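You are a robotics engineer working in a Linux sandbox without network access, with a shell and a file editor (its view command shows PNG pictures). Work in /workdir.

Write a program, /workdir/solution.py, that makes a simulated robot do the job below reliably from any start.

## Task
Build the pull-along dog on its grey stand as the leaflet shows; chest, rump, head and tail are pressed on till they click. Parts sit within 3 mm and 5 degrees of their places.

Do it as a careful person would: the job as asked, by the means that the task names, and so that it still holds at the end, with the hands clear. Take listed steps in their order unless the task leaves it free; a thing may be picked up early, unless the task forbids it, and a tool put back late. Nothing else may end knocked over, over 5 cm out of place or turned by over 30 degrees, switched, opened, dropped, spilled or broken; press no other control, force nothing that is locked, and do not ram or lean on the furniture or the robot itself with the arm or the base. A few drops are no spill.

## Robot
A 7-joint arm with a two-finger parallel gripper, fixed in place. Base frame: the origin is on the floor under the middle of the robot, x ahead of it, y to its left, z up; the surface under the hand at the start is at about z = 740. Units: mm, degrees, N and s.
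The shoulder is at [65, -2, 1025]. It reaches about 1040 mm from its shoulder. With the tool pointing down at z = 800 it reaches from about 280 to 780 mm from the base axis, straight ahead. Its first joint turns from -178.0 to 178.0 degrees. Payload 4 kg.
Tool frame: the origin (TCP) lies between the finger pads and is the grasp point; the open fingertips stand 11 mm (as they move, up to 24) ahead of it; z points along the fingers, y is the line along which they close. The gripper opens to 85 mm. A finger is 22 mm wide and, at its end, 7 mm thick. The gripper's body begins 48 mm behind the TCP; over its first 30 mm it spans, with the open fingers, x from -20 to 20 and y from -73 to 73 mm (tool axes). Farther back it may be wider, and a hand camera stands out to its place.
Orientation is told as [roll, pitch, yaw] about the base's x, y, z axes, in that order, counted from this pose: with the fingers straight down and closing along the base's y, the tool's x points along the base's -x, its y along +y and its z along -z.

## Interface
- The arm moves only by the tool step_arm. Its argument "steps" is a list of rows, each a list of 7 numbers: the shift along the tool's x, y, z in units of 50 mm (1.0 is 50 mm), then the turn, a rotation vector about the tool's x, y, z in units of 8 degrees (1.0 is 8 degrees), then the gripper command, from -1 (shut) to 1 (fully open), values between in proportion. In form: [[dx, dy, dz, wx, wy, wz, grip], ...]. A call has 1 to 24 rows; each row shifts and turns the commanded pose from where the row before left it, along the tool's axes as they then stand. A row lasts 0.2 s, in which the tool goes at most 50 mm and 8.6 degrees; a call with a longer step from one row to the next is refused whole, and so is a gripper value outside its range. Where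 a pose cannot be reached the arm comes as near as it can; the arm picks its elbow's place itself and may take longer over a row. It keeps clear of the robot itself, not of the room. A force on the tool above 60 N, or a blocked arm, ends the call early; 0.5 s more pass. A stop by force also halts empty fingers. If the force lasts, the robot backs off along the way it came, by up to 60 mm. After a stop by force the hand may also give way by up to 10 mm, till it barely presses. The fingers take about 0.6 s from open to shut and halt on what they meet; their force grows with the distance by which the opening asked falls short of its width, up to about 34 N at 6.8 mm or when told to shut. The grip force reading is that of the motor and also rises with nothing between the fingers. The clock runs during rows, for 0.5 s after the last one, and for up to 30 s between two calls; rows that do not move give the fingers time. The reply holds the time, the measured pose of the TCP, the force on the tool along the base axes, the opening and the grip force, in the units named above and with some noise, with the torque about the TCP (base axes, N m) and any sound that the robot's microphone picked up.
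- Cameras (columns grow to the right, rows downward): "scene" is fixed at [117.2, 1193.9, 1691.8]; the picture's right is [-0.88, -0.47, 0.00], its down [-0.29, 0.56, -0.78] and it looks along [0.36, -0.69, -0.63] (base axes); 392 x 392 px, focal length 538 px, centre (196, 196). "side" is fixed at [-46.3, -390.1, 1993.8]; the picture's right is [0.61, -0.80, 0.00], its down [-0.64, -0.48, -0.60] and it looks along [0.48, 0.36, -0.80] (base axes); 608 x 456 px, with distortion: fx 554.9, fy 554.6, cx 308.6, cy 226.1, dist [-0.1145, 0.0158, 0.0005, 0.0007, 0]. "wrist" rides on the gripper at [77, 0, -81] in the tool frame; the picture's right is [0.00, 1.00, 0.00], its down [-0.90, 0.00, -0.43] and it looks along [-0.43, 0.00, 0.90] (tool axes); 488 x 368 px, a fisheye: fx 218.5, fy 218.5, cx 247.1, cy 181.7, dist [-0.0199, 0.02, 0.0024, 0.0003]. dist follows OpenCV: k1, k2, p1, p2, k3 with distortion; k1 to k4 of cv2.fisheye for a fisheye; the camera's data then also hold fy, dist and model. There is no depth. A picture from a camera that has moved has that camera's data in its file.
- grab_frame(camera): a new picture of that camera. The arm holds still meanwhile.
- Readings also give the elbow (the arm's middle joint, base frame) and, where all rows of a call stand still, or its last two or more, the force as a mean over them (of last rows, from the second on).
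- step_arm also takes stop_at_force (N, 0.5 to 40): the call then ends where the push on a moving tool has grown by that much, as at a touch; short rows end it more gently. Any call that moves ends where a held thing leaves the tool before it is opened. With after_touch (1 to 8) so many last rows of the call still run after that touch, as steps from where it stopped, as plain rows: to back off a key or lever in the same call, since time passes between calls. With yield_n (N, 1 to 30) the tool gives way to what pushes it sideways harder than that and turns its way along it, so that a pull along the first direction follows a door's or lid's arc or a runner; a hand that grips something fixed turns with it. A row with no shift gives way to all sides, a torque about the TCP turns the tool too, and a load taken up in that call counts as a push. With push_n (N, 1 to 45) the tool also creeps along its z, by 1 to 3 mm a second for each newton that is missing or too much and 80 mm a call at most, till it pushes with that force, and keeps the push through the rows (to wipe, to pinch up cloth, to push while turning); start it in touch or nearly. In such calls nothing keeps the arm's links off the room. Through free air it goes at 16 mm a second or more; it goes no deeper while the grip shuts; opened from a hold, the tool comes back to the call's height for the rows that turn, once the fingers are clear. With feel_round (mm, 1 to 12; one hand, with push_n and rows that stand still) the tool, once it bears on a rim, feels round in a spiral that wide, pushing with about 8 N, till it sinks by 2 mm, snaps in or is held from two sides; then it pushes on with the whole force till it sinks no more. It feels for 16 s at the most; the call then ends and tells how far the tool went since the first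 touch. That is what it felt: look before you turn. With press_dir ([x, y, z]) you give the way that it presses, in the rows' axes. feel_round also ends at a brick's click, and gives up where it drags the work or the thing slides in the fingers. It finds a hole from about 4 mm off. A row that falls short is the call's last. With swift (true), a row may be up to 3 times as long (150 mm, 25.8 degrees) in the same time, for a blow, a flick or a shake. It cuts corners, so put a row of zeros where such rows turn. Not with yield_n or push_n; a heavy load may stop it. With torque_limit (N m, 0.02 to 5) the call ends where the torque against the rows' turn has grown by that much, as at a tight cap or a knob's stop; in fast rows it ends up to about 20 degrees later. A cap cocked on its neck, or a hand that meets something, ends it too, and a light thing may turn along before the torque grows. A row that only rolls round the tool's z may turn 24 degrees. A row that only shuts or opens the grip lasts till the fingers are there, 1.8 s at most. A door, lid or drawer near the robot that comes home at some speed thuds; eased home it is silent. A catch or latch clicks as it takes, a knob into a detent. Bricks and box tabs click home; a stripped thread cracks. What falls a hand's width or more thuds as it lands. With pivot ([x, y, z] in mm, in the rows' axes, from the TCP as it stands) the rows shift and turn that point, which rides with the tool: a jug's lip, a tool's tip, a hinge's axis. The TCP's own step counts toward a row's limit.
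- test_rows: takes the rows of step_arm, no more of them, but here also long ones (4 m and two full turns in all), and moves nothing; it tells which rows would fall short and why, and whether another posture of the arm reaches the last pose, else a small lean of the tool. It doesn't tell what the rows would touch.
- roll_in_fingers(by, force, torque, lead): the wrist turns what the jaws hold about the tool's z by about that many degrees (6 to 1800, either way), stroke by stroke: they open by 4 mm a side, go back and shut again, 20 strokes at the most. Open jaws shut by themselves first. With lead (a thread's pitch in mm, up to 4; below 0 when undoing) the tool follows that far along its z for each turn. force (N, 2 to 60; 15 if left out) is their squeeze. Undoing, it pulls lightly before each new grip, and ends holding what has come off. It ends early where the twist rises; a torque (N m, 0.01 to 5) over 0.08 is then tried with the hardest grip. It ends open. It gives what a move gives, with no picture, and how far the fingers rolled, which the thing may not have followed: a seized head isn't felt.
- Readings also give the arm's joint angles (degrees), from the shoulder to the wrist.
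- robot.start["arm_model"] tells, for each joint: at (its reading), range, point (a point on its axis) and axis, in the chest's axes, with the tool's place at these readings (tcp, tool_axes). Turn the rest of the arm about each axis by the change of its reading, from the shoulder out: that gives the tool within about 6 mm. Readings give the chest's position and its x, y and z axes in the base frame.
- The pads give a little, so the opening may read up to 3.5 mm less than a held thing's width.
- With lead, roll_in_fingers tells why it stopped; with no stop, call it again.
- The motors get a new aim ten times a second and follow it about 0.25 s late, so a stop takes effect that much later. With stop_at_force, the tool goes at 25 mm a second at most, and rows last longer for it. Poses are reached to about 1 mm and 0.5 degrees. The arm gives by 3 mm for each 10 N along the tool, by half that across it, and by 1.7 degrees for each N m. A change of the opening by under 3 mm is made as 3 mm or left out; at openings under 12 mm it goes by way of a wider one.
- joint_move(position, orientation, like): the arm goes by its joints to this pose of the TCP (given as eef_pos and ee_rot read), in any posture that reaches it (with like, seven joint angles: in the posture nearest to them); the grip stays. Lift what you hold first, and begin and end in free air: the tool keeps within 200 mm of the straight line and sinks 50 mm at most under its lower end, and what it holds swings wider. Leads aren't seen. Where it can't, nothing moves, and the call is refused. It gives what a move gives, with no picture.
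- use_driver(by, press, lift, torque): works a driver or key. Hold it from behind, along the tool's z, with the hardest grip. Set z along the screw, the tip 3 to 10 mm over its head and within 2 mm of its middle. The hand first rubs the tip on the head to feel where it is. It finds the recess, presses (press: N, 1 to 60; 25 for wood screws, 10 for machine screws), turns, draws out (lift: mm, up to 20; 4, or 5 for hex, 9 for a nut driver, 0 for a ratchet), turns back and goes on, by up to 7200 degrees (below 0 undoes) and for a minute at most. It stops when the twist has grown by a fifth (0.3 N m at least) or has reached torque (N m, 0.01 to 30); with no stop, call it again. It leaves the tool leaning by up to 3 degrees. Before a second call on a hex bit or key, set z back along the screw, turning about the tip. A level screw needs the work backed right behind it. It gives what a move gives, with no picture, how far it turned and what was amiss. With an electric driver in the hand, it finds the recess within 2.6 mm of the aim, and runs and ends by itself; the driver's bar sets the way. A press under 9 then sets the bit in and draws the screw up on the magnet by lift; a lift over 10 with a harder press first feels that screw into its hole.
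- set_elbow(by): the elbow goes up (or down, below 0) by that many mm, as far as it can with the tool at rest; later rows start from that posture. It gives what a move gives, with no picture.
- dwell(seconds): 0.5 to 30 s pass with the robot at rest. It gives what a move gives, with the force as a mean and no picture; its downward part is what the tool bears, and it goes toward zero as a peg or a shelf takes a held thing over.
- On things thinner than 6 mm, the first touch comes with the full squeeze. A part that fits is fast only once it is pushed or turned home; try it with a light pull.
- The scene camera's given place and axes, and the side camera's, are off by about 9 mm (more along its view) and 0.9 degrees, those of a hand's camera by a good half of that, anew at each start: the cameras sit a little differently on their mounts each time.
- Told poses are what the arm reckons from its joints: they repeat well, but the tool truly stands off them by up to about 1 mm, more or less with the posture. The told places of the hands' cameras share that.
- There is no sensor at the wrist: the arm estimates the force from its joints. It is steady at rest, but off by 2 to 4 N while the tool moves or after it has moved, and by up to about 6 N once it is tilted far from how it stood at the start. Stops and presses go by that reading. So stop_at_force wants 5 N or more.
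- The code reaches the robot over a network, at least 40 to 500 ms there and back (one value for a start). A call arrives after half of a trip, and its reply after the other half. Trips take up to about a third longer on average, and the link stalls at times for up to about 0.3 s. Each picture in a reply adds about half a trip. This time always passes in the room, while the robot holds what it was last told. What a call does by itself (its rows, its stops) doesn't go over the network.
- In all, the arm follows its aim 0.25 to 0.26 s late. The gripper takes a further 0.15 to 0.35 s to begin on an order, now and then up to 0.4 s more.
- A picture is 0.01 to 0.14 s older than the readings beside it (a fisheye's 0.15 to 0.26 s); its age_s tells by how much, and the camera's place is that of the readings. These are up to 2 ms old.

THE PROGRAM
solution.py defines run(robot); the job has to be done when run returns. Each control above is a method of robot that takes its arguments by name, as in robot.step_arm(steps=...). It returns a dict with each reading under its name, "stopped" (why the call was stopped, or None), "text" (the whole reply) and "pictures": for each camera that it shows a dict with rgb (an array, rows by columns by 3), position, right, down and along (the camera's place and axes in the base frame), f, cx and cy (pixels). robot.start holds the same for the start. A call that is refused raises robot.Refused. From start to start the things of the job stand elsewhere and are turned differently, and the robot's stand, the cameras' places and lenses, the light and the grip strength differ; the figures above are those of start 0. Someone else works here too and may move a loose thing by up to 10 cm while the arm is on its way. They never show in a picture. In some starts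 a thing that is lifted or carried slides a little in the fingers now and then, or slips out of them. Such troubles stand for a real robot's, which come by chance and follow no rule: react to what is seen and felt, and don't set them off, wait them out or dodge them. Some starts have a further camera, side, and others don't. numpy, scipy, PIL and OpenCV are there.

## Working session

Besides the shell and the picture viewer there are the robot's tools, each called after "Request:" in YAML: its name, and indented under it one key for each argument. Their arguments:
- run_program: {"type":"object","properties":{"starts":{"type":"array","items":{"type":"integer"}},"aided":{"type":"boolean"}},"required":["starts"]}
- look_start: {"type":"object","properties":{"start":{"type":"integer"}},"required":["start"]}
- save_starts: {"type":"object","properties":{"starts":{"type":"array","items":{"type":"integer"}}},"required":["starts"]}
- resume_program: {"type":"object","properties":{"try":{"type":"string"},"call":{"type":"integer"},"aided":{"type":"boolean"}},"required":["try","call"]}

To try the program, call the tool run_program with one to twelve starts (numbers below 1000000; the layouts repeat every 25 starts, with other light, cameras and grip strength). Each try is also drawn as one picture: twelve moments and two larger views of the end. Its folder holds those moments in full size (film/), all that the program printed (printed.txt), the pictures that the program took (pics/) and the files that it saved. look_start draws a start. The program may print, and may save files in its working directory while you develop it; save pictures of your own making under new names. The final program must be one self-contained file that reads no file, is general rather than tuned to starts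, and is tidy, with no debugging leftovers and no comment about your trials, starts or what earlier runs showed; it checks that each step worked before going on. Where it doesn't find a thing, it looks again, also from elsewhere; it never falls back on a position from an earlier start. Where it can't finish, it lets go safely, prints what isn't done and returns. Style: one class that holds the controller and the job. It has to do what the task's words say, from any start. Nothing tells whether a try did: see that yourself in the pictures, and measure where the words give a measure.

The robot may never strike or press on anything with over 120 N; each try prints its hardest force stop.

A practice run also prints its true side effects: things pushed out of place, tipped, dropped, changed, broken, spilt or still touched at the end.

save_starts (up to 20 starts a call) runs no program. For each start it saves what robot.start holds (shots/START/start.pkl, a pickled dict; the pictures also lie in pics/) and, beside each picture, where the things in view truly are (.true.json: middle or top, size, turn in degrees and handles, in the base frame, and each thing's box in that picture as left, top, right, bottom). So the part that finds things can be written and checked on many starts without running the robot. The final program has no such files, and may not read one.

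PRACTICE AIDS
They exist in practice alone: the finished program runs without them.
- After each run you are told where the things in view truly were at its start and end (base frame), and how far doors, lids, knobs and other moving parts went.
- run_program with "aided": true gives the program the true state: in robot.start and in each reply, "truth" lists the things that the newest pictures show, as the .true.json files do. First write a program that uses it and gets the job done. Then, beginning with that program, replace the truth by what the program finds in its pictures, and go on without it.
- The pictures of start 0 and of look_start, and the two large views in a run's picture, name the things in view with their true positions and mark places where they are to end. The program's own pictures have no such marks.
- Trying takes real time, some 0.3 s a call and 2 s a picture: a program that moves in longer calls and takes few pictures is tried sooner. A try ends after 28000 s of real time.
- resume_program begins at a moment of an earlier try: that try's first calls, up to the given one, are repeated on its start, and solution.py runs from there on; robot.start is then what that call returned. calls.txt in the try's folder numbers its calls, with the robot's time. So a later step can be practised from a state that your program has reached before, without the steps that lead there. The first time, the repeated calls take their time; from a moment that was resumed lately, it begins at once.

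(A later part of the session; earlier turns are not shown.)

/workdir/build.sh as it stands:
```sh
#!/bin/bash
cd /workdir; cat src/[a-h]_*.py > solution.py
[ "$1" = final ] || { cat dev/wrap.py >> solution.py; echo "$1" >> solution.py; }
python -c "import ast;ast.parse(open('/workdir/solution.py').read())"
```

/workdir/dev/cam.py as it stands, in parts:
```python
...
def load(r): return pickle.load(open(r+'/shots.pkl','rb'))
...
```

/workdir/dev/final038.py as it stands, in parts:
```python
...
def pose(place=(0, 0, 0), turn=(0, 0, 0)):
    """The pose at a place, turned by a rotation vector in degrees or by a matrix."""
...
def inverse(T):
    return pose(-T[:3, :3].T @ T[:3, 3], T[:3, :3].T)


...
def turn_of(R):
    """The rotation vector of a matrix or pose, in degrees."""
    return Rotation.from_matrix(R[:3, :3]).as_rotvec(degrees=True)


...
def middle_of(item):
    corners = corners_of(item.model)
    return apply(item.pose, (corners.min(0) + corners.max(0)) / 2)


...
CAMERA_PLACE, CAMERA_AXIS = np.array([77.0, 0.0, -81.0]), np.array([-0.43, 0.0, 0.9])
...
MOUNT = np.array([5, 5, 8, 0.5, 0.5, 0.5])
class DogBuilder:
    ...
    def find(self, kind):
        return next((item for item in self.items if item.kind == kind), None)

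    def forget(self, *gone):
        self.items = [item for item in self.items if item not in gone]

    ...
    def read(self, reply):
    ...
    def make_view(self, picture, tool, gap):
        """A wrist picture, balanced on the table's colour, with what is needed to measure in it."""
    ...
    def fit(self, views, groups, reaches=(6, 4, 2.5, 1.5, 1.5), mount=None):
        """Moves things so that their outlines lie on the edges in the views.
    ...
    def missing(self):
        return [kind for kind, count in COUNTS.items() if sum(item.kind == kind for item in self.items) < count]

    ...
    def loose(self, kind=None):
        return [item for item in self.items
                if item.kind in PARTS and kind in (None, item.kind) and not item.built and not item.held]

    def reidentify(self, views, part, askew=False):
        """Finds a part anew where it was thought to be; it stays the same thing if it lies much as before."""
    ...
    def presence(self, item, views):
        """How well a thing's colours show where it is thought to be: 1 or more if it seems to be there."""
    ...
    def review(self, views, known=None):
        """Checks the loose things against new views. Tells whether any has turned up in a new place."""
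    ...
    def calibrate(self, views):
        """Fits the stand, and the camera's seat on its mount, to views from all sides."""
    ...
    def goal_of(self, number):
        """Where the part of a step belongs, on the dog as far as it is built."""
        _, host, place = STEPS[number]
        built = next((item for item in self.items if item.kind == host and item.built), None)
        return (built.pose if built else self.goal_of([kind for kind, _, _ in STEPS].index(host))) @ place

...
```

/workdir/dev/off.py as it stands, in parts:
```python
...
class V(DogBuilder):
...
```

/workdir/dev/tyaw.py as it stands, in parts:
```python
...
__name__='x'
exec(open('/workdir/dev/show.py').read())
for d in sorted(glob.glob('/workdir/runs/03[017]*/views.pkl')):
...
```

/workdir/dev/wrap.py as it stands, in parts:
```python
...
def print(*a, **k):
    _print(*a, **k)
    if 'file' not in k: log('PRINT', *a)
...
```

Request:
resume_program:
  try: "037_start306"
  call: 485
  aided: true

```text
start 306: the program ran to its end; ended at 1237 s after 195 calls; force stops 0; side effects: none; picture: runs/039_start306/film.png
truly, at the start (base frame, mm): toy chassis middle [438.0, 330.0, 755.0], turned -92.0 degrees; pair of toy wheels middle [603.0, 116.0, 762.0], turned -109.0 degrees; pair of toy wheels middle [682.0, 252.0, 762.0], turned -88.0 degrees; toy collar middle [834.0, 369.0, 745.0], turned -88.0 degrees; toy ear middle [764.0, -354.0, 746.0], turned -33.0 degrees; toy ear middle [575.0, -446.0, 746.0], turned -110.0 degrees; toy dog chest middle [483.0, 104.0, 760.0], turned -46.0 degrees; spotted toy rump middle [451.0, -358.0, 762.0], turned -94.0 degrees; toy dog head middle [626.0, -154.0, 761.0], turned 43.0 degrees; toy tail middle [618.0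, -377.0, 811.0], turned -73.0 degrees; pull-along dog leaflet middle [885.0, 35.0, 873.0], turned -97.0 degrees
truly, at the end (base frame, mm): toy chassis middle [600.0, 4.0, 785.0], turned -90.0 degrees; pair of toy wheels middle [600.0, 55.0, 782.0], turned -90.0 degrees; pair of toy wheels middle [600.0, -65.0, 782.0], turned -91.0 degrees; toy collar middle [601.0, 62.0, 837.0], turned 136.0 degrees; toy ear middle [585.0, 59.0, 870.0], turned -92.0 degrees; toy ear middle [616.0, 59.0, 870.0], turned 90.0 degrees; toy dog chest middle [600.0, 43.0, 823.0], turned -91.0 degrees; spotted toy rump middle [599.0, -53.0, 810.0], turned -91.0 degrees; toy dog head middle [601.0, 83.0, 863.0], turned -91.0 degrees; toy tail middle [599.0, -71.0, 853.0], turned 123.0 degrees; pull-along dog leaflet middle [885.0, 35.0, 873.0], turned -97.0 degrees
skewed 2.5 seen 2.6 [-1.1 -0.2] 1.8 left [] TRUE ([600.0, 4.0], -88.0) ([597.0, 83.0], -88.0) ([602.0, -71.0], 125.0)
squared seen 0.9 [-1.1 -0. ] 0.6 left [] TRUE ([600.0, 4.0], -89.0) ([599.0, 83.0], -89.0) ([600.0, -71.0], 124.0)
skewed -2.5 seen 3.4 [-1.  -0.3] -1.9 left [] TRUE ([600.0, 4.0], -92.0) ([603.0, 83.0], -92.0) ([598.0, -71.0], 121.0)
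squared seen 0.2 [-1.   0.2] -0.0 left [] TRUE ([600.0, 4.0], -90.0) ([599.0, 83.0], -90.0) ([600.0, -71.0], 123.0)
skewed 2 seen 1.3 [-0.9 -0. ] 0.8 left [] TRUE ([600.0, 4.0], -89.0) ([598.0, 83.0], -89.0) ([601.0, -71.0], 124.0)
squared seen 0.7 [-0.9  0.1] 0.4 left [] TRUE ([600.0, 4.0], -89.0) ([599.0, 83.0], -90.0) ([600.0, -71.0], 124.0)
skewed -2 seen 2.4 [-1.2 -0.6] -1.1 left [] TRUE ([600.0, 4.0], -91.0) ([602.0, 83.0], -91.0) ([599.0, -71.0], 122.0)
squared seen 0.9 [-0.8 -0.1] -0.5 left [] TRUE ([600.0, 4.0], -90.0) ([601.0, 83.0], -91.0) ([599.0, -71.0], 123.0)
```

```bash
cd /workdir && ./build.sh final && python dev/unused.py 2>&1 | tail -5; awk 'length>120' solution.py; diff dev/final038.py solution.py; cp solution.py dev/final040.py; rm -rf dev/src040; cp -r src dev/src040; md5sum solution.py; grep -E "PRINT|Traceback|TOUCH|square_up" runs/039_start306/log.txt | cut -c1-110 | grep -v PRINT | head; grep "gf=[1-4][0-9]" runs/039_start306/log.txt | cut -c1-120
```

```text
unused def run
unused def __init__
field identity 216
global _
global _
1544a1545,1561
>     def skew(self):
>         """How far sideways the dog's nose or tail end is from the stand's middle line."""
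>         on_stand = inverse(self.find("stand").pose) @ self.find("chassis").pose
>         return np.abs(apply(on_stand, [90 * X, -70 * X])[:, 1]).max()
> 
>     def square_up(self):
>         """Sets the dog straight on its stand by closing the flat pads on its rump, square to the stand."""
>         stand = self.find("stand").pose
>         place = apply(stand, (-26, 0, 68 + tip_ahead(40)))
>         tools = [upright_tool(place, bearing(way * stand[:3, 0])) for way in BOTH]
>         tool = min(tools, key=lambda T: postures(T[None])[1][0] - self.space_at(T, OPEN))
>         self.travel(shifted(tool, BACK_OFF * Z))
>         self.follow([tool], 10, stop_at_force=10)
>         if not self.stopped:
>             self.set_gap(0)
>         self.release()
> 
1587a1605,1612
>     def finish(self):
>         """Checks the whole dog, and sets it straight where it has turned within its play on the stand."""
>         self.check_dog()
>         for _ in range(2 - self.setbacks):
>             if not self.steps_left() and self.skew() > 1.7:
>                 self.square_up()
>                 self.check_dog()
> 
1635c1660
<                 going = self.persist(self.mount_part) and (self.steps_left() or self.persist(self.check_dog))
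---
>                 going = self.persist(self.mount_part) and (self.steps_left() or self.persist(self.finish))
2b5495d95d47258a8f0a35b748d18ff6  solution.py
[13 880s] square_up
[36 926s] square_up
[62 977s] square_up
[88 1029s] square_up
[109 1070s] square_up
[130 1110s] square_up
[151 1151s] square_up
[172 1192s] square_up
[18 897s]     step_arm3 {} p=[600.9, -29.6, 830.3] F=[0.1, 1.1, -0.3] gap=40.4 gf=25.6 
[44 948s]     step_arm3 {} p=[600.2, -28.9, 831.1] F=[1.0, 2.5, 1.2] gap=40.0 gf=25.4 
[70 1000s]     step_arm3 {} p=[599.3, -29.4, 831.1] F=[0.6, 2.6, 1.0] gap=40.0 gf=26.1 
[93 1045s]     step_arm3 {} p=[599.9, -29.8, 828.7] F=[-1.8, 0.7, -1.2] gap=40.0 gf=24.8 
[114 1086s]     step_arm3 {} p=[600.2, -29.4, 829.7] F=[2.7, 2.5, -0.9] gap=40.4 gf=25.6 
[135 1126s]     step_arm3 {} p=[600.0, -30.1, 830.0] F=[1.3, 2.4, -1.7] gap=40.0 gf=25.7 
[156 1167s]     step_arm3 {} p=[600.0, -29.2, 829.6] F=[-1.2, 1.9, 0.3] gap=40.0 gf=25.7 
[177 1209s]     step_arm3 {} p=[599.9, -29.2, 829.3] F=[-0.8, 0.9, -0.3] gap=40.0 gf=25.4 
```

View /workdir/runs/039_start306/film.png

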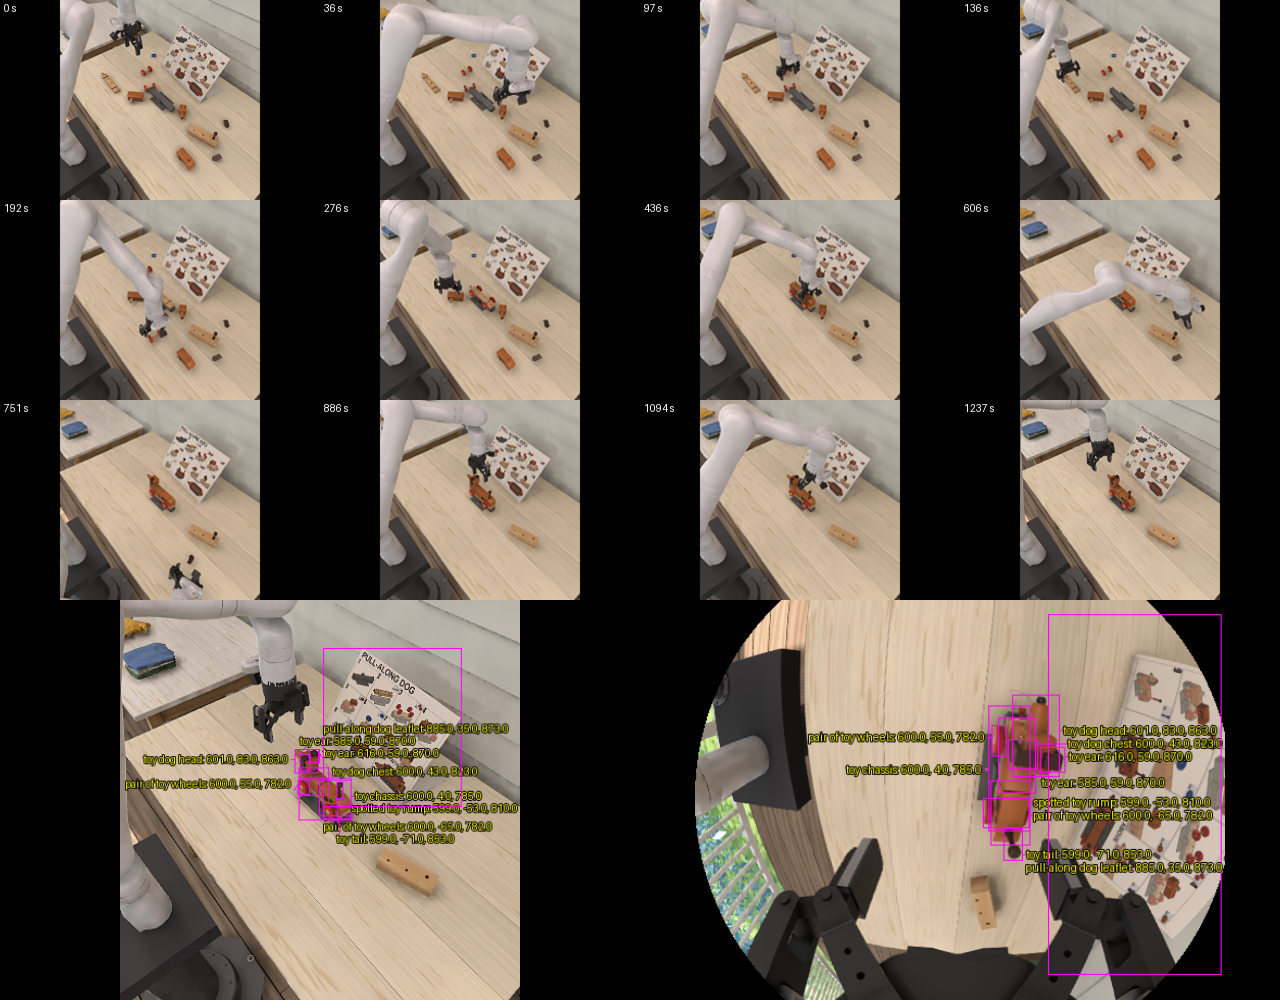

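Request:
run_program:
  starts: [249,250,251,252,253,254,255,257,258,259,260,261]

```text
start 249: the program ran to its end; ended at 970 s after 545 calls; force stops 0; side effects: none; picture: runs/040_start249/film.png
truly, at the start (base frame, mm): toy chassis middle [426.0, 216.0, 755.0], turned 38.0 degrees; pair of toy wheels middle [671.0, 329.0, 762.0], turned -120.0 degrees; pair of toy wheels middle [785.0, 402.0, 762.0], turned -102.0 degrees; toy collar middle [707.0, 592.0, 745.0], turned 94.0 degrees; toy ear middle [765.0, -46.0, 746.0], turned 33.0 degrees; toy ear middle [750.0, 88.0, 746.0], turned -162.0 degrees; toy dog chest middle [608.0, -107.0, 760.0], turned -122.0 degrees; spotted toy rump middle [443.0, 62.0, 762.0], turned 156.0 degrees; toy dog head middle [740.0, 199.0, 761.0], turned -35.0 degrees; toy tail middle [764.0, -234.0, 811.0], turned -74.0 degrees
truly, at the end (base frame, mm): toy chassis middle [600.0, 154.0, 785.0], turned -91.0 degrees; pair of toy wheels middle [601.0, 205.0, 782.0], turned -91.0 degrees; pair of toy wheels middle [600.0, 85.0, 782.0], turned -91.0 degrees; toy collar middle [601.0, 213.0, 837.0], turned -16.0 degrees; toy ear middle [617.0, 208.0, 870.0], turned 88.0 degrees; toy ear middle [586.0, 210.0, 870.0], turned -92.0 degrees; toy dog chest middle [601.0, 193.0, 823.0], turned -91.0 degrees; spotted toy rump middle [599.0, 97.0, 810.0], turned -91.0 degrees; toy dog head middle [601.0, 233.0, 863.0], turned -91.0 degrees; toy tail middle [599.0, 79.0, 853.0], turned 55.0 degrees
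Setback: the wheels could not be brought into a fitting grasp
The dog is built.

start 250: the program ran to its end; ended at 2334 s after 976 calls; force stops 0; side effects: none; picture: runs/040_start250/film.png
truly, at the start (base frame, mm): toy chassis middle [478.0, 386.0, 755.0], turned -175.0 degrees; pair of toy wheels middle [653.0, 371.0, 762.0], turned -91.0 degrees; pair of toy wheels middle [559.0, 518.0, 762.0], turned -81.0 degrees; toy collar middle [809.0, 605.0, 745.0], turned 159.0 degrees; toy ear middle [497.0, 95.0, 746.0], turned -30.0 degrees; toy ear middle [674.0, -7.0, 746.0], turned -39.0 degrees; toy dog chest middle [683.0, 278.0, 760.0], turned 13.0 degrees; spotted toy rump middle [531.0, -125.0, 762.0], turned -64.0 degrees; toy dog head middle [777.0, -83.0, 761.0], turned -108.0 degrees; toy tail middle [647.0, -266.0, 811.0], turned -98.0 degrees
truly, at the end (base frame, mm): toy chassis middle [600.0, 204.0, 785.0], turned -90.0 degrees; pair of toy wheels middle [600.0, 255.0, 782.0], turned -90.0 degrees; pair of toy wheels middle [601.0, 135.0, 782.0], turned -90.0 degrees; toy collar middle [601.0, 262.0, 837.0], turned 20.0 degrees; toy ear middle [585.0, 259.0, 870.0], turned -90.0 degrees; toy ear middle [616.0, 258.0, 870.0], turned 90.0 degrees; toy dog chest middle [600.0, 243.0, 823.0], turned -90.0 degrees; spotted toy rump middle [600.0, 147.0, 810.0], turned -90.0 degrees; toy dog head middle [600.0, 283.0, 863.0], turned -90.0 degrees; toy tail middle [600.0, 129.0, 853.0], turned -93.0 degrees
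Setback: the chassis slipped out of the fingers
Setback: the chest slipped out of the fingers
Setback: the collar slipped out of the fingers
Setback: the collar slipped out of the fingers
Setback: the head slipped out of the fingers
Setback: a place is out of reach
Setback: a place is out of reach
The dog is built.

start 251: the program ran to its end; ended at 758 s after 407 calls; force stops 0; side effects: none; picture: runs/040_start251/film.png
truly, at the start (base frame, mm): toy chassis middle [369.0, 263.0, 755.0], turned 61.0 degrees; pair of toy wheels middle [538.0, 247.0, 762.0], turned -102.0 degrees; pair of toy wheels middle [596.0, 360.0, 762.0], turned -93.0 degrees; toy collar middle [702.0, 364.0, 745.0], turned -94.0 degrees; toy ear middle [500.0, 64.0, 746.0], turned 177.0 degrees; toy ear middle [667.0, -211.0, 746.0], turned -153.0 degrees; toy dog chest middle [557.0, -69.0, 760.0], turned -135.0 degrees; spotted toy rump middle [356.0, -232.0, 762.0], turned 62.0 degrees; toy dog head middle [716.0, 9.0, 761.0], turned 29.0 degrees; toy tail middle [581.0, -318.0, 811.0], turned -112.0 degrees; peg block middle [600.0, -271.0, 765.0], turned -112.0 degrees
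truly, at the end (base frame, mm): toy chassis middle [600.0, 104.0, 785.0], turned -90.0 degrees; pair of toy wheels middle [601.0, 155.0, 782.0], turned -90.0 degrees; pair of toy wheels middle [600.0, 35.0, 782.0], turned -90.0 degrees; toy collar middle [601.0, 163.0, 837.0], turned -16.0 degrees; toy ear middle [585.0, 159.0, 870.0], turned -91.0 degrees; toy ear middle [616.0, 159.0, 870.0], turned 90.0 degrees; toy dog chest middle [600.0, 143.0, 823.0], turned -90.0 degrees; spotted toy rump middle [601.0, 47.0, 810.0], turned -90.0 degrees; toy dog head middle [601.0, 183.0, 863.0], turned -90.0 degrees; toy tail middle [600.0, 29.0, 853.0], turned 120.0 degrees; pull-along dog leaflet middle [910.0, 136.0, 873.0], turned -87.0 degrees
The dog is built.

start 252: the program ran to its end; ended at 924 s after 417 calls; force stops 0; side effects: none; picture: runs/040_start252/film.png
truly, at the start (base frame, mm): toy chassis middle [491.0, 364.0, 755.0], turned -138.0 degrees; pair of toy wheels middle [710.0, 198.0, 762.0], turned -74.0 degrees; pair of toy wheels middle [683.0, 379.0, 762.0], turned -114.0 degrees; toy collar middle [487.0, 546.0, 745.0], turned 9.0 degrees; toy ear middle [558.0, -363.0, 746.0], turned 14.0 degrees; toy ear middle [586.0, -52.0, 746.0], turned -125.0 degrees; toy dog chest middle [744.0, -63.0, 760.0], turned -106.0 degrees; spotted toy rump middle [418.0, -108.0, 762.0], turned -88.0 degrees; toy dog head middle [656.0, 11.0, 761.0], turned 57.0 degrees; toy tail middle [656.0, -219.0, 811.0], turned -72.0 degrees
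truly, at the end (base frame, mm): toy chassis middle [600.0, 103.0, 785.0], turned -90.0 degrees; pair of toy wheels middle [601.0, 155.0, 782.0], turned -90.0 degrees; pair of toy wheels middle [601.0, 35.0, 782.0], turned -90.0 degrees; toy collar middle [601.0, 163.0, 837.0], turned -99.0 degrees; toy ear middle [616.0, 159.0, 870.0], turned 91.0 degrees; toy ear middle [585.0, 158.0, 870.0], turned -89.0 degrees; toy dog chest middle [601.0, 142.0, 823.0], turned -90.0 degrees; spotted toy rump middle [600.0, 46.0, 810.0], turned -90.0 degrees; toy dog head middle [600.0, 183.0, 863.0], turned -89.0 degrees; toy tail middle [600.0, 28.0, 853.0], turned 118.0 degrees; peg block middle [640.0, -172.0, 765.0], turned -72.0 degrees; pull-along dog leaflet middle [912.0, 2.0, 873.0], turned -93.0 degrees
The dog is built.

start 253: the program ran to its end; ended at 723 s after 401 calls; force stops 0; side effects: none; picture: runs/040_start253/film.png
truly, at the start (base frame, mm): toy chassis middle [483.0, 288.0, 755.0], turned 167.0 degrees; pair of toy wheels middle [675.0, 270.0, 762.0], turned -89.0 degrees; pair of toy wheels middle [678.0, 342.0, 762.0], turned -90.0 degrees; toy collar middle [552.0, 414.0, 745.0], turned 143.0 degrees; toy ear middle [507.0, -57.0, 746.0], turned 85.0 degrees; toy ear middle [664.0, 68.0, 746.0], turned -175.0 degrees; toy dog chest middle [644.0, -11.0, 760.0], turned -175.0 degrees; spotted toy rump middle [454.0, -216.0, 762.0], turned -117.0 degrees; toy dog head middle [777.0, -212.0, 761.0], turned 120.0 degrees; toy tail middle [587.0, -267.0, 811.0], turned -116.0 degrees; peg block middle [609.0, -222.0, 765.0], turned -116.0 degrees
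truly, at the end (base frame, mm): toy chassis middle [600.0, 154.0, 785.0], turned -90.0 degrees; pair of toy wheels middle [601.0, 205.0, 782.0], turned -90.0 degrees; pair of toy wheels middle [601.0, 86.0, 782.0], turned -90.0 degrees; toy collar middle [600.0, 213.0, 837.0], turned 22.0 degrees; toy ear middle [616.0, 209.0, 870.0], turned 91.0 degrees; toy ear middle [585.0, 210.0, 870.0], turned -91.0 degrees; toy dog chest middle [600.0, 193.0, 823.0], turned -90.0 degrees; spotted toy rump middle [601.0, 97.0, 810.0], turned -90.0 degrees; toy dog head middle [600.0, 234.0, 863.0], turned -90.0 degrees; toy tail middle [600.0, 79.0, 853.0], turned 120.0 degrees; pull-along dog leaflet middle [877.0, 226.0, 873.0], turned -103.0 degrees
The dog is built.

start 254: the program ran to its end; ended at 1101 s after 529 calls; force stops 0; side effects: none; picture: runs/040_start254/film.png
truly, at the start (base frame, mm): toy chassis middle [670.0, 524.0, 755.0], turned 29.0 degrees; pair of toy wheels middle [640.0, 279.0, 762.0], turned -91.0 degrees; pair of toy wheels middle [613.0, 389.0, 762.0], turned -57.0 degrees; toy collar middle [661.0, 184.0, 745.0], turned 58.0 degrees; toy ear middle [698.0, 21.0, 746.0], turned -55.0 degrees; toy ear middle [754.0, -24.0, 746.0], turned -57.0 degrees; toy dog chest middle [447.0, 119.0, 760.0], turned -118.0 degrees; spotted toy rump middle [454.0, -279.0, 762.0], turned -167.0 degrees; toy dog head middle [883.0, -162.0, 761.0], turned 141.0 degrees; toy tail middle [594.0, -195.0, 811.0], turned -122.0 degrees
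truly, at the end (base frame, mm): toy chassis middle [600.0, 104.0, 785.0], turned -90.0 degrees; pair of toy wheels middle [601.0, 155.0, 782.0], turned -90.0 degrees; pair of toy wheels middle [601.0, 35.0, 782.0], turned -90.0 degrees; toy collar middle [601.0, 164.0, 837.0], turned -13.0 degrees; toy ear middle [585.0, 160.0, 870.0], turned -93.0 degrees; toy ear middle [616.0, 160.0, 870.0], turned 90.0 degrees; toy dog chest middle [601.0, 143.0, 823.0], turned -90.0 degrees; spotted toy rump middle [600.0, 47.0, 810.0], turned -90.0 degrees; toy dog head middle [601.0, 184.0, 863.0], turned -90.0 degrees; toy tail middle [600.0, 29.0, 853.0], turned 119.0 degrees; peg block middle [621.0, -153.0, 765.0], turned -122.0 degrees
Setback: the chassis slipped out of the fingers
The dog is built.

start 255: the program ran to its end; ended at 1231 s after 679 calls; force stops 0; side effects: none; picture: runs/040_start255/film.png
truly, at the start (base frame, mm): toy chassis middle [511.0, 540.0, 755.0], turned -116.0 degrees; pair of toy wheels middle [697.0, 323.0, 762.0], turned -60.0 degrees; pair of toy wheels middle [567.0, 365.0, 762.0], turned -51.0 degrees; toy collar middle [377.0, 222.0, 745.0], turned -146.0 degrees; toy ear middle [666.0, 194.0, 746.0], turned -43.0 degrees; toy ear middle [606.0, 43.0, 746.0], turned 136.0 degrees; toy dog chest middle [739.0, -196.0, 760.0], turned 81.0 degrees; spotted toy rump middle [751.0, -36.0, 762.0], turned 63.0 degrees; toy dog head middle [476.0, 73.0, 761.0], turned -85.0 degrees; toy tail middle [661.0, -243.0, 811.0], turned -82.0 degrees; peg block middle [655.0, -194.0, 765.0], turned -82.0 degrees
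truly, at the end (base frame, mm): toy chassis middle [601.0, 204.0, 785.0], turned -90.0 degrees; pair of toy wheels middle [600.0, 256.0, 782.0], turned -90.0 degrees; pair of toy wheels middle [600.0, 136.0, 782.0], turned -90.0 degrees; toy collar middle [600.0, 263.0, 837.0], turned -147.0 degrees; toy ear middle [616.0, 259.0, 870.0], turned 90.0 degrees; toy ear middle [585.0, 260.0, 870.0], turned -90.0 degrees; toy dog chest middle [601.0, 243.0, 823.0], turned -90.0 degrees; spotted toy rump middle [601.0, 147.0, 810.0], turned -90.0 degrees; toy dog head middle [601.0, 284.0, 863.0], turned -91.0 degrees; toy tail middle [600.0, 129.0, 853.0], turned 124.0 degrees; peg block middle [655.0, -194.0, 765.0], turned -82.0 degrees
Setback: the chassis slipped out of the fingers
Setback: the chassis slipped out of the fingers
Setback: the chest slipped out of the fingers
Setback: the ear slipped out of the fingers
Setback: the ear slipped out of the fingers
The dog is built.

start 257: the program ran to its end; ended at 792 s after 459 calls; force stops 0; side effects: none; picture: runs/040_start257/film.png
truly, at the start (base frame, mm): toy chassis middle [412.0, 169.0, 755.0], turned -123.0 degrees; pair of toy wheels middle [552.0, 298.0, 762.0], turned -78.0 degrees; pair of toy wheels middle [671.0, 349.0, 762.0], turned -105.0 degrees; toy collar middle [484.0, 445.0, 745.0], turned -157.0 degrees; toy ear middle [753.0, -110.0, 746.0], turned 58.0 degrees; toy ear middle [678.0, -15.0, 746.0], turned 35.0 degrees; toy dog chest middle [500.0, -52.0, 760.0], turned -70.0 degrees; spotted toy rump middle [484.0, -261.0, 762.0], turned -141.0 degrees; toy dog head middle [874.0, -308.0, 761.0], turned 85.0 degrees; toy tail middle [704.0, -279.0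, 811.0], turned -66.0 degrees; peg block middle [684.0, -233.0, 765.0], turned -66.0 degrees
truly, at the end (base frame, mm): toy chassis middle [600.0, 104.0, 785.0], turned -90.0 degrees; pair of toy wheels middle [600.0, 155.0, 782.0], turned -91.0 degrees; pair of toy wheels middle [600.0, 35.0, 782.0], turned -90.0 degrees; toy collar middle [601.0, 162.0, 837.0], turned 97.0 degrees; toy ear middle [616.0, 159.0, 870.0], turned 91.0 degrees; toy ear middle [585.0, 159.0, 870.0], turned -91.0 degrees; toy dog chest middle [601.0, 143.0, 823.0], turned -90.0 degrees; spotted toy rump middle [600.0, 47.0, 810.0], turned -90.0 degrees; toy dog head middle [601.0, 183.0, 863.0], turned -90.0 degrees; toy tail middle [600.0, 29.0, 853.0], turned -144.0 degrees; peg block middle [684.0, -233.0, 765.0], turned -66.0 degrees; pull-along dog leaflet middle [863.0, 193.0, 873.0], turned -88.0 degrees
The dog is built.

start 258: the program ran to its end; ended at 863 s after 464 calls; force stops 0; side effects: none; picture: runs/040_start258/film.png
truly, at the start (base frame, mm): toy chassis middle [491.0, 215.0, 755.0], turned -49.0 degrees; pair of toy wheels middle [721.0, 206.0, 762.0], turned -108.0 degrees; pair of toy wheels middle [667.0, 361.0, 762.0], turned -104.0 degrees; toy collar middle [557.0, 354.0, 745.0], turned -24.0 degrees; toy ear middle [548.0, 18.0, 746.0], turned 141.0 degrees; toy ear middle [622.0, -413.0, 746.0], turned 133.0 degrees; toy dog chest middle [394.0, -292.0, 760.0], turned -131.0 degrees; spotted toy rump middle [409.0, -132.0, 762.0], turned 78.0 degrees; toy dog head middle [636.0, -100.0, 761.0], turned -84.0 degrees; toy tail middle [641.0, -295.0, 811.0], turned -68.0 degrees; peg block middle [623.0, -248.0,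 765.0], turned -68.0 degrees
truly, at the end (base frame, mm): toy chassis middle [650.0, 54.0, 785.0], turned -89.0 degrees; pair of toy wheels middle [649.0, 104.0, 782.0], turned -89.0 degrees; pair of toy wheels middle [652.0, -16.0, 782.0], turned -89.0 degrees; toy collar middle [649.0, 112.0, 837.0], turned -58.0 degrees; toy ear middle [634.0, 108.0, 871.0], turned -89.0 degrees; toy ear middle [665.0, 109.0, 870.0], turned 92.0 degrees; toy dog chest middle [649.0, 93.0, 823.0], turned -89.0 degrees; spotted toy rump middle [651.0, -3.0, 810.0], turned -89.0 degrees; toy dog head middle [649.0, 133.0, 863.0], turned -88.0 degrees; toy tail middle [651.0, -21.0, 853.0], turned 122.0 degrees; peg block middle [623.0, -248.0, 765.0], turned -68.0 degrees
Setback: the chest slipped out of the fingers
Setback: the fingers did not close rightly on the collar
The dog is built.

start 259: the program ran to its end; ended at 1159 s after 630 calls; force stops 0; side effects: none; picture: runs/040_start259/film.png
truly, at the start (base frame, mm): toy chassis middle [521.0, 280.0, 755.0], turned 75.0 degrees; pair of toy wheels middle [656.0, 199.0, 762.0], turned -96.0 degrees; pair of toy wheels middle [649.0, 421.0, 762.0], turned -98.0 degrees; toy collar middle [518.0, 545.0, 745.0], turned 156.0 degrees; toy ear middle [751.0, -184.0, 746.0], turned -101.0 degrees; toy ear middle [700.0, -178.0, 746.0], turned -117.0 degrees; toy dog chest middle [500.0, -48.0, 760.0], turned -83.0 degrees; spotted toy rump middle [405.0, -251.0, 762.0], turned 72.0 degrees; toy dog head middle [509.0, 103.0, 761.0], turned 131.0 degrees; toy tail middle [610.0, -367.0, 811.0], turned -116.0 degrees
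truly, at the end (base frame, mm): toy chassis middle [600.0, 104.0, 785.0], turned -89.0 degrees; pair of toy wheels middle [601.0, 36.0, 782.0], turned -89.0 degrees; pair of toy wheels middle [600.0, 156.0, 782.0], turned -89.0 degrees; toy collar middle [599.0, 164.0, 837.0], turned 45.0 degrees; toy ear middle [615.0, 160.0, 870.0], turned 91.0 degrees; toy ear middle [584.0, 159.0, 870.0], turned -89.0 degrees; toy dog chest middle [600.0, 143.0, 823.0], turned -89.0 degrees; spotted toy rump middle [601.0, 47.0, 810.0], turned -89.0 degrees; toy dog head middle [599.0, 184.0, 863.0], turned -89.0 degrees; toy tail middle [601.0, 29.0, 853.0], turned 119.0 degrees; pull-along dog leaflet middle [861.0, 117.0, 873.0], turned -88.0 degrees
Setback: the chassis slipped out of the fingers
Setback: the chassis slipped out of the fingers
Setback: the chest slipped out of the fingers
The dog is built.

start 260: the program ran to its end; ended at 753 s after 390 calls; force stops 0; side effects: none; picture: runs/040_start260/film.png
truly, at the start (base frame, mm): toy chassis middle [517.0, 514.0, 755.0], turned 74.0 degrees; pair of toy wheels middle [676.0, 342.0, 762.0], turned -93.0 degrees; pair of toy wheels middle [754.0, 437.0, 762.0], turned -100.0 degrees; toy collar middle [436.0, 323.0, 745.0], turned -83.0 degrees; toy ear middle [554.0, -119.0, 746.0], turned 1.0 degrees; toy ear middle [699.0, -110.0, 746.0], turned 102.0 degrees; toy dog chest middle [588.0, -278.0, 760.0], turned -2.0 degrees; spotted toy rump middle [723.0, 42.0, 762.0], turned 2.0 degrees; toy dog head middle [775.0, 131.0, 761.0], turned 135.0 degrees; toy tail middle [838.0, -268.0, 811.0], turned -73.0 degrees
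truly, at the end (base frame, mm): toy chassis middle [650.0, 154.0, 785.0], turned -90.0 degrees; pair of toy wheels middle [649.0, 205.0, 782.0], turned -90.0 degrees; pair of toy wheels middle [651.0, 85.0, 782.0], turned -90.0 degrees; toy collar middle [650.0, 213.0, 837.0], turned 142.0 degrees; toy ear middle [666.0, 209.0, 870.0], turned 90.0 degrees; toy ear middle [635.0, 210.0, 870.0], turned -91.0 degrees; toy dog chest middle [650.0, 193.0, 823.0], turned -90.0 degrees; spotted toy rump middle [651.0, 97.0, 810.0], turned -90.0 degrees; toy dog head middle [651.0, 234.0, 863.0], turned -91.0 degrees; toy tail middle [651.0, 79.0, 853.0], turned 59.0 degrees
The dog is built.

start 261: the program ran to its end; ended at 767 s after 404 calls; force stops 0; side effects: none; picture: runs/040_start261/film.png
truly, at the start (base frame, mm): toy chassis middle [418.0, 97.0, 755.0], turned -173.0 degrees; pair of toy wheels middle [639.0, 233.0, 762.0], turned -93.0 degrees; pair of toy wheels middle [743.0, 308.0, 762.0], turned -91.0 degrees; toy collar middle [647.0, 307.0, 745.0], turned -11.0 degrees; toy ear middle [599.0, -390.0, 746.0], turned -102.0 degrees; toy ear middle [518.0, -67.0, 746.0], turned -124.0 degrees; toy dog chest middle [725.0, 0.0, 760.0], turned -122.0 degrees; spotted toy rump middle [542.0, -196.0, 762.0], turned 136.0 degrees; toy dog head middle [655.0, -136.0, 761.0], turned -106.0 degrees; toy tail middle [775.0, -305.0, 811.0], turned -116.0 degrees; peg block middle [797.0, -260.0, 765.0], turned -116.0 degrees
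truly, at the end (base frame, mm): toy chassis middle [600.0, 54.0, 785.0], turned -90.0 degrees; pair of toy wheels middle [601.0, 105.0, 782.0], turned -90.0 degrees; pair of toy wheels middle [602.0, -15.0, 782.0], turned -89.0 degrees; toy collar middle [600.0, 112.0, 837.0], turned -83.0 degrees; toy ear middle [616.0, 110.0, 870.0], turned 92.0 degrees; toy ear middle [585.0, 109.0, 870.0], turned -90.0 degrees; toy dog chest middle [600.0, 93.0, 823.0], turned -90.0 degrees; spotted toy rump middle [601.0, -3.0, 810.0], turned -90.0 degrees; toy dog head middle [600.0, 133.0, 863.0], turned -90.0 degrees; toy tail middle [601.0, -21.0, 853.0], turned 31.0 degrees; pull-along dog leaflet middle [901.0, 125.0, 873.0], turned -92.0 degrees
The dog is built.
```

```bash
cd /workdir && cat > dev/shotlist.py <<'E'
import json,glob,sys
d=sys.argv[1];a,b=int(sys.argv[2]),int(sys.argv[3])
calls=[l.split() for l in open(d+'/calls.txt')]
g=[(int(c[0]),float(c[1])) for c in calls if c[3]=='grab_frame']
js=sorted(glob.glob(d+'/pics/*wrist.json'),key=lambda j:int(j.split('/')[-1].split('_')[0]))[-len(g):]
for (n,t),j in zip(g,js):
    if a<=t<=b:
        c=json.load(open(j));s=(760-c['position'][2])/c['along'][2]
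        print(j.split('/')[-1][:-11],f'c{n} {t:.0f}s',[round(x) for x in c['position']],'->',[round(p+s*q) for p,q in zip(c['position'][:2],c['along'])],end=' | ')
E
python dev/shotlist.py runs/040_start249 60 480
```

```text
040 c31 66s [635, 2, 926] -> [602, 142] | 045 c35 74s [741, 174, 928] -> [602, 142] | 050 c39 81s [568, 280, 927] -> [600, 142] | 057 c44 99s [516, 286, 902] -> [463, 244] | 065 c51 110s [517, 287, 886] -> [470, 250] | 071 c56 120s [603, 38, 915] -> [602, 111] | 075 c59 123s [600, 38, 893] -> [600, 101] | 078 c62 127s [602, 38, 877] -> [601, 93] | 084 c67 133s [601, 38, 931] -> [601, 119] | 092 c73 149s [711, 394, 904] -> [676, 335] | 100 c80 158s [712, 395, 887] -> [681, 342] | 105 c84 164s [599, 281, 903] -> [600, 212] | 108 c87 168s [601, 282, 882] -> [600, 222] | 111 c90 172s [601, 280, 869] -> [601, 229] | 117 c95 178s [601, 279, 920] -> [601, 204] | 125 c101 196s [752, 250, 807] -> [781, 381] | 130 c106 202s [755, 249, 807] -> [782, 382] | 136 c111 208s [751, 250, 808] -> [782, 382] | 141 c116 214s [753, 250, 808] -> [780, 382] | 147 c121 220s [753, 250, 807] -> [781, 381] | 152 c126 226s [753, 249, 808] -> [781, 382] | 158 c131 232s [755, 249, 808] -> [782, 380] | 163 c136 238s [753, 250, 807] -> [781, 382] | 169 c141 243s [748, 251, 806] -> [779, 378] | 174 c146 250s [753, 250, 808] -> [781, 382] | 180 c151 256s [754, 249, 807] -> [781, 379] | 185 c156 262s [752, 250, 808] -> [781, 381] | 190 c161 267s [752, 249, 808] -> [781, 380] | 196 c166 273s [752, 250, 808] -> [781, 382] | 205 c174 285s [635, -1, 984] -> [591, 183] | 209 c178 292s [746, 178, 985] -> [559, 132] | 213 c182 300s [565, 288, 984] -> [611, 103] | 220 c188 315s [767, 318, 899] -> [788, 411] | 228 c195 326s [778, 366, 911] -> [801, 468] | 233 c200 335s [598, 161, 904] -> [600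, 93] | 236 c203 338s [599, 163, 882] -> [601, 103] | 240 c206 343s [602, 162, 869] -> [601, 109] | 245 c211 349s [602, 162, 924] -> [601, 81] | 253 c218 370s [590, -73, 932] -> [601, -80] | 261 c225 380s [614, -88, 923] -> [625, -94] | 266 c230 388s [485, -252, 822] -> [746, 451] | 276 c239 405s [590, -157, 919] -> [518, -130] | 283 c246 415s [590, -158, 903] -> [525, -135] | 287 c250 422s [600, 279, 953] -> [602, 187] | 291 c253 426s [600, 280, 930] -> [601, 198] | 294 c256 430s [600, 279, 913] -> [601, 206] | 305 c266 450s [514, 30, 918] -> [444, 60] | 312 c273 460s [513, 29, 903] -> [451, 58] | 317 c278 470s [599, 168, 952] -> [600, 75] | 321 c281 474s [601, 169, 930] -> [601, 87] | 
```

View /workdir/runs/040_start250/film.png

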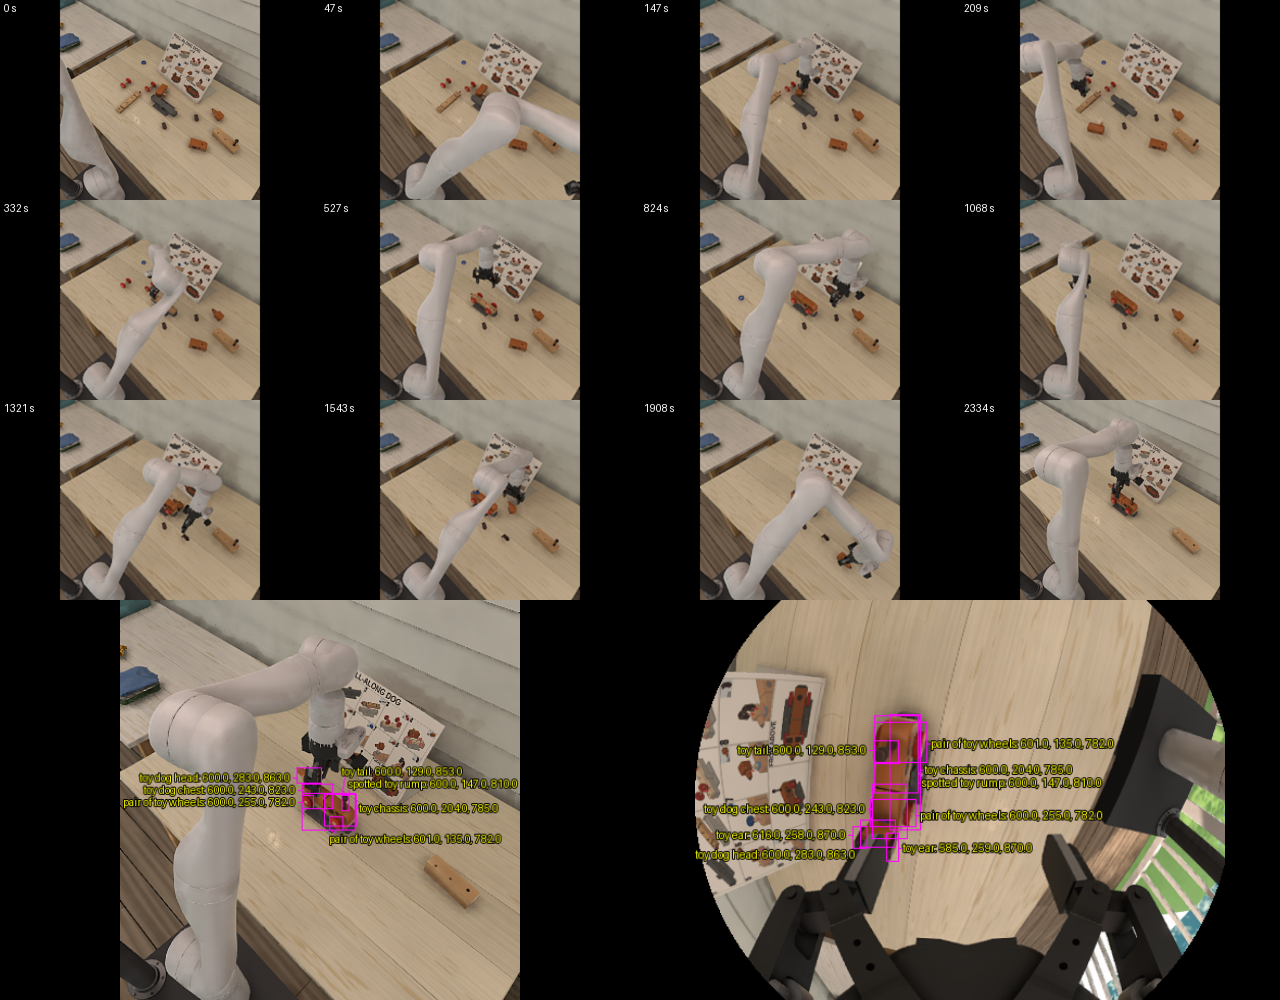

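```bash
cd /workdir && python dev/shotlist.py runs/040_start250 1150 2334 | tr '|' '\n' | awk '{printf "%s %s %s%s%s>%s%s; ", $1,$3,$4,$5,$6,$8,$9}'; python -c "
import cv2,numpy as np
cv2.imwrite('dev/m.png',np.hstack([cv2.imread(f'runs/040_start249/pics/{n}_wrist.png') for n in ('125','196','220')]))"
```

```text
546 1155s [647,52,985]>[589,234]; 550 1164s [696,224,1018]>[578,186]; 555 1175s [555,335,985]>[615,153]; 562 1191s [521,309,1102]>[419,437]; 566 1198s [596,101,1102]>[549,256]; 570 1205s [593,-119,1102]>[606,42]; 574 1212s [512,-325,1102]>[580,-177]; 578 1219s [362,-485,1102]>[479,-375]; 584 1239s [678,-12,933]>[667,139]; 588 1248s [759,157,903]>[669,137]; 593 1257s [617,280,933]>[669,137]; 600 1291s [628,-67,901]>[681,-2]; 607 1304s [630,-63,887]>[678,-4]; 611 1311s [561,-109,883]>[514,-39]; 625 1346s [647,51,984]>[588,234]; 629 1354s [695,224,1017]>[578,185]; 634 1365s [555,336,985]>[616,152]; 639 1378s [617,281,934]>[669,140]; 643 1386s [759,158,902]>[667,139]; 648 1395s [678,-12,933]>[667,139]; 657 1434s [647,52,985]>[588,235]; 661 1442s [695,224,1017]>[579,184]; 666 1453s [554,335,986]>[615,152]; 671 1466s [617,282,933]>[669,140]; 676 1474s [759,158,902]>[668,139]; 680 1483s [677,-11,932]>[668,140]; 692 1535s [692,-43,887]>[708,71]; 697 1543s [788,77,910]>[707,69]; 702 1554s [670,139,910]>[708,69]; 711 1588s [631,-78,850]>[696,36]; 718 1601s [644,-54,843]>[704,51]; 722 1609s [459,-343,835]>[482,-215]; 735 1640s [509,-68,811]>[483,-210]; 740 1650s [528,-105,889]>[485,-206]; 747 1667s [586,-250,890]>[485,-207]; 751 1677s [442,-308,890]>[486,-206]; 758 1702s [489,-177,920]>[480,-234]; 766 1716s [482,-216,922]>[474,-272]; 772 1732s [435,-195,815]>[384,-339]; 781 1753s [527,-357,854]>[399,-311]; 786 1764s [462,-222,912]>[382,-325]; 793 1781s [481,-376,912]>[379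,-296]; 797 1790s [326,-394,912]>[406,-291]; 806 1819s [526,-359,853]>[399,-310]; 813 1832s [501,-348,846]>[384,-305]; 818 1845s [479,-228,914]>[498,-123]; 829 1870s [500,-110,918]>[488,-185]; 834 1880s [527,-106,890]>[483,-208]; 838 1888s [585,-250,891]>[482,-206]; 843 1899s [440,-308,890]>[484,-206]; 853 1934s [493,-150,931]>[488,-183]; 860 1948s [496,-137,918]>[491,-167]; 866 1966s [601,211,1025]>[603,259]; 869 1971s [601,213,1003]>[602,257]; 872 1977s [602,213,986]>[601,256]; 881 2003s [459,29,901]>[503,102]; 889 2016s [463,34,887]>[502,100]; 895 2033s [579,-144,882]>[505,-193]; 904 2055s [511,-301,904]>[514,-203]; 911 2068s [525,-257,914]>[528,-153]; 916 2080s [488,256,1023]>[654,256]; 919 2084s [492,256,1006]>[632,259]; 922 2088s [491,260,1004]>[634,255]; 925 2094s [494,259,986]>[630,258]; 930 2102s [489,258,1038]>[657,259]; 940 2129s [580,-90,905]>[525,-33]; 947 2142s [566,-94,893]>[514,-45]; 952 2156s [563,2,893]>[515,-49]; 961 2177s [556,-154,903]>[525,-63]; 968 2190s [553,-107,914]>[521,-9]; 973 2205s [714,256,1025]>[551,259]; 976 2209s [713,253,1001]>[565,262]; 979 2213s [716,252,997]>[557,264]; 982 2217s [714,254,1000]>[562,261]; 985 2222s [711,252,982]>[567,262]; 991 2232s [718,251,1034]>[540,263]; 996 2243s [718,-237,990]>[619,-282]; 1003 2256s [716,-234,974]>[626,-280]; 1008 2266s [669,168,1029]>[555,99]; 1011 2272s [668,166,1008]>[567,108]; 1020 2289s [668,165,978]>[583,115]; 1029 2308s [570,287,1018]>[609,172]; 1034 2318s [696,224,1017]>[579,187]; 1039 2329s [647,53,985]>[588,236];   >; 
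```

View /workdir/dev/m.png

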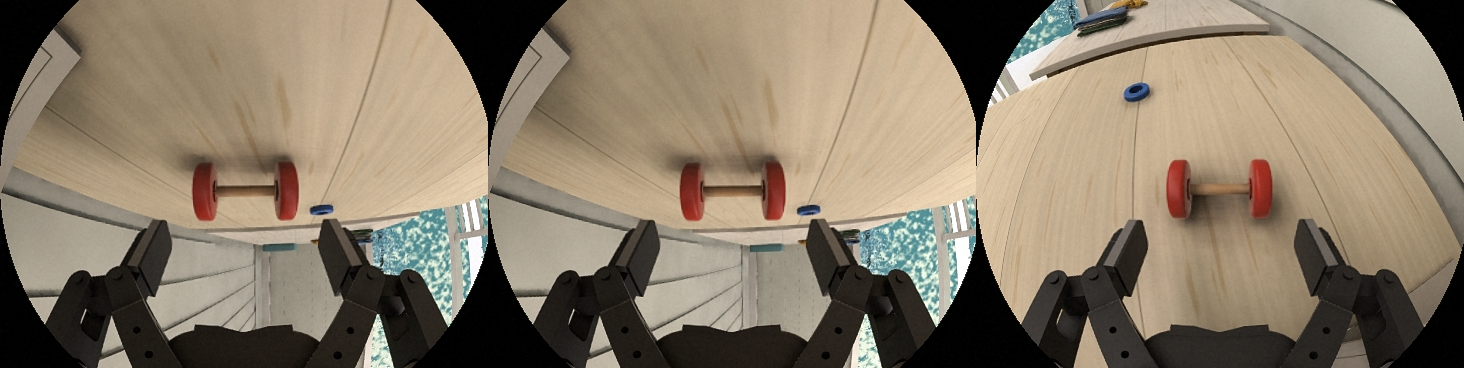

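```bash
cd /workdir && cat > dev/t249.py <<'E'
import sys,json,glob
sys.argv=sys.argv[:1]
__name__='x'
exec(open('/workdir/dev/show.py').read())
d='/workdir/runs/040_start249/pics/'
names=sorted([j.split('/')[-1][:-11] for j in glob.glob(d+'*wrist.json')],key=int)[1:]
def pic(n):
    c=json.load(open(d+n+'_wrist.json'));c['rgb']=cv2.imread(d+n+'_wrist.png')[...,::-1].copy()
    A=np.array([c['right'],c['down'],c['along']]).T
    A0=np.array([[0,1,0],[-0.9028,0,-0.43],[-0.43,0,0.9028]]).T
    R=Rotation.from_matrix(A@A0.T).as_matrix()
    return c,pose(np.array(c['position'])-R@CAMERA_PLACE,R)
v=V()
def view(n): c,T=pic(n);return v.make_view(c,T,85.2)
W=[view(n) for n in names[:5]]
v.fit(W,[],(20,14,8,4,2),mount=MOUNT*(1,1,1,.01,.01,.01));v.review(W)
v.look_round=lambda *a,**k:[view(n) for n in names[5:8]]
v.calibrate(W)
v.forget(v.find('chassis'));w=sorted(v.loose('wheels'),key=lambda i:i.pose[0,3]);w[0].built=True;w[0].pose=v.goal_of(1);part=w[1]
for n in '125 130 136 141 147 152 158 163'.split():
    x=view(n);before=part.pose.copy();pres=v.presence(part,[x])
    found=v.reidentify([x]+(part.views if pres>1 else []),part)
    known=[(i.kind,middle_of(i).round()) for i in v.items]
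    r=v.review([x],found)
    print(n,'pres %.1f'%pres,'same',found is part,middle_of(found),'rival',middle_of(part),'e %.2f'%found.edges,'moved',turn_of(inverse(before)@part.pose),'review',r,v.missing(),[(i.kind,middle_of(i).round()) for i in v.items if i.kind=='collar'])
    part=found
E
python dev/t249.py
```

```text
Traceback (most recent call last):
  File "/workdir/dev/t249.py", line 25, in <module>
    print(n,'pres %.1f'%pres,'same',found is part,middle_of(found),'rival',middle_of(part),'e %.2f'%found.edges,'moved',turn_of(inverse(before)@part.pose),'review',r,v.missing(),[(i.kind,middle_of(i).round()) for i in v.items if i.kind=='collar'])
                                                  ~~~~~~~~~^^^^^^^
  File "<string>", line 261, in middle_of
AttributeError: 'NoneType' object has no attribute 'model'
```

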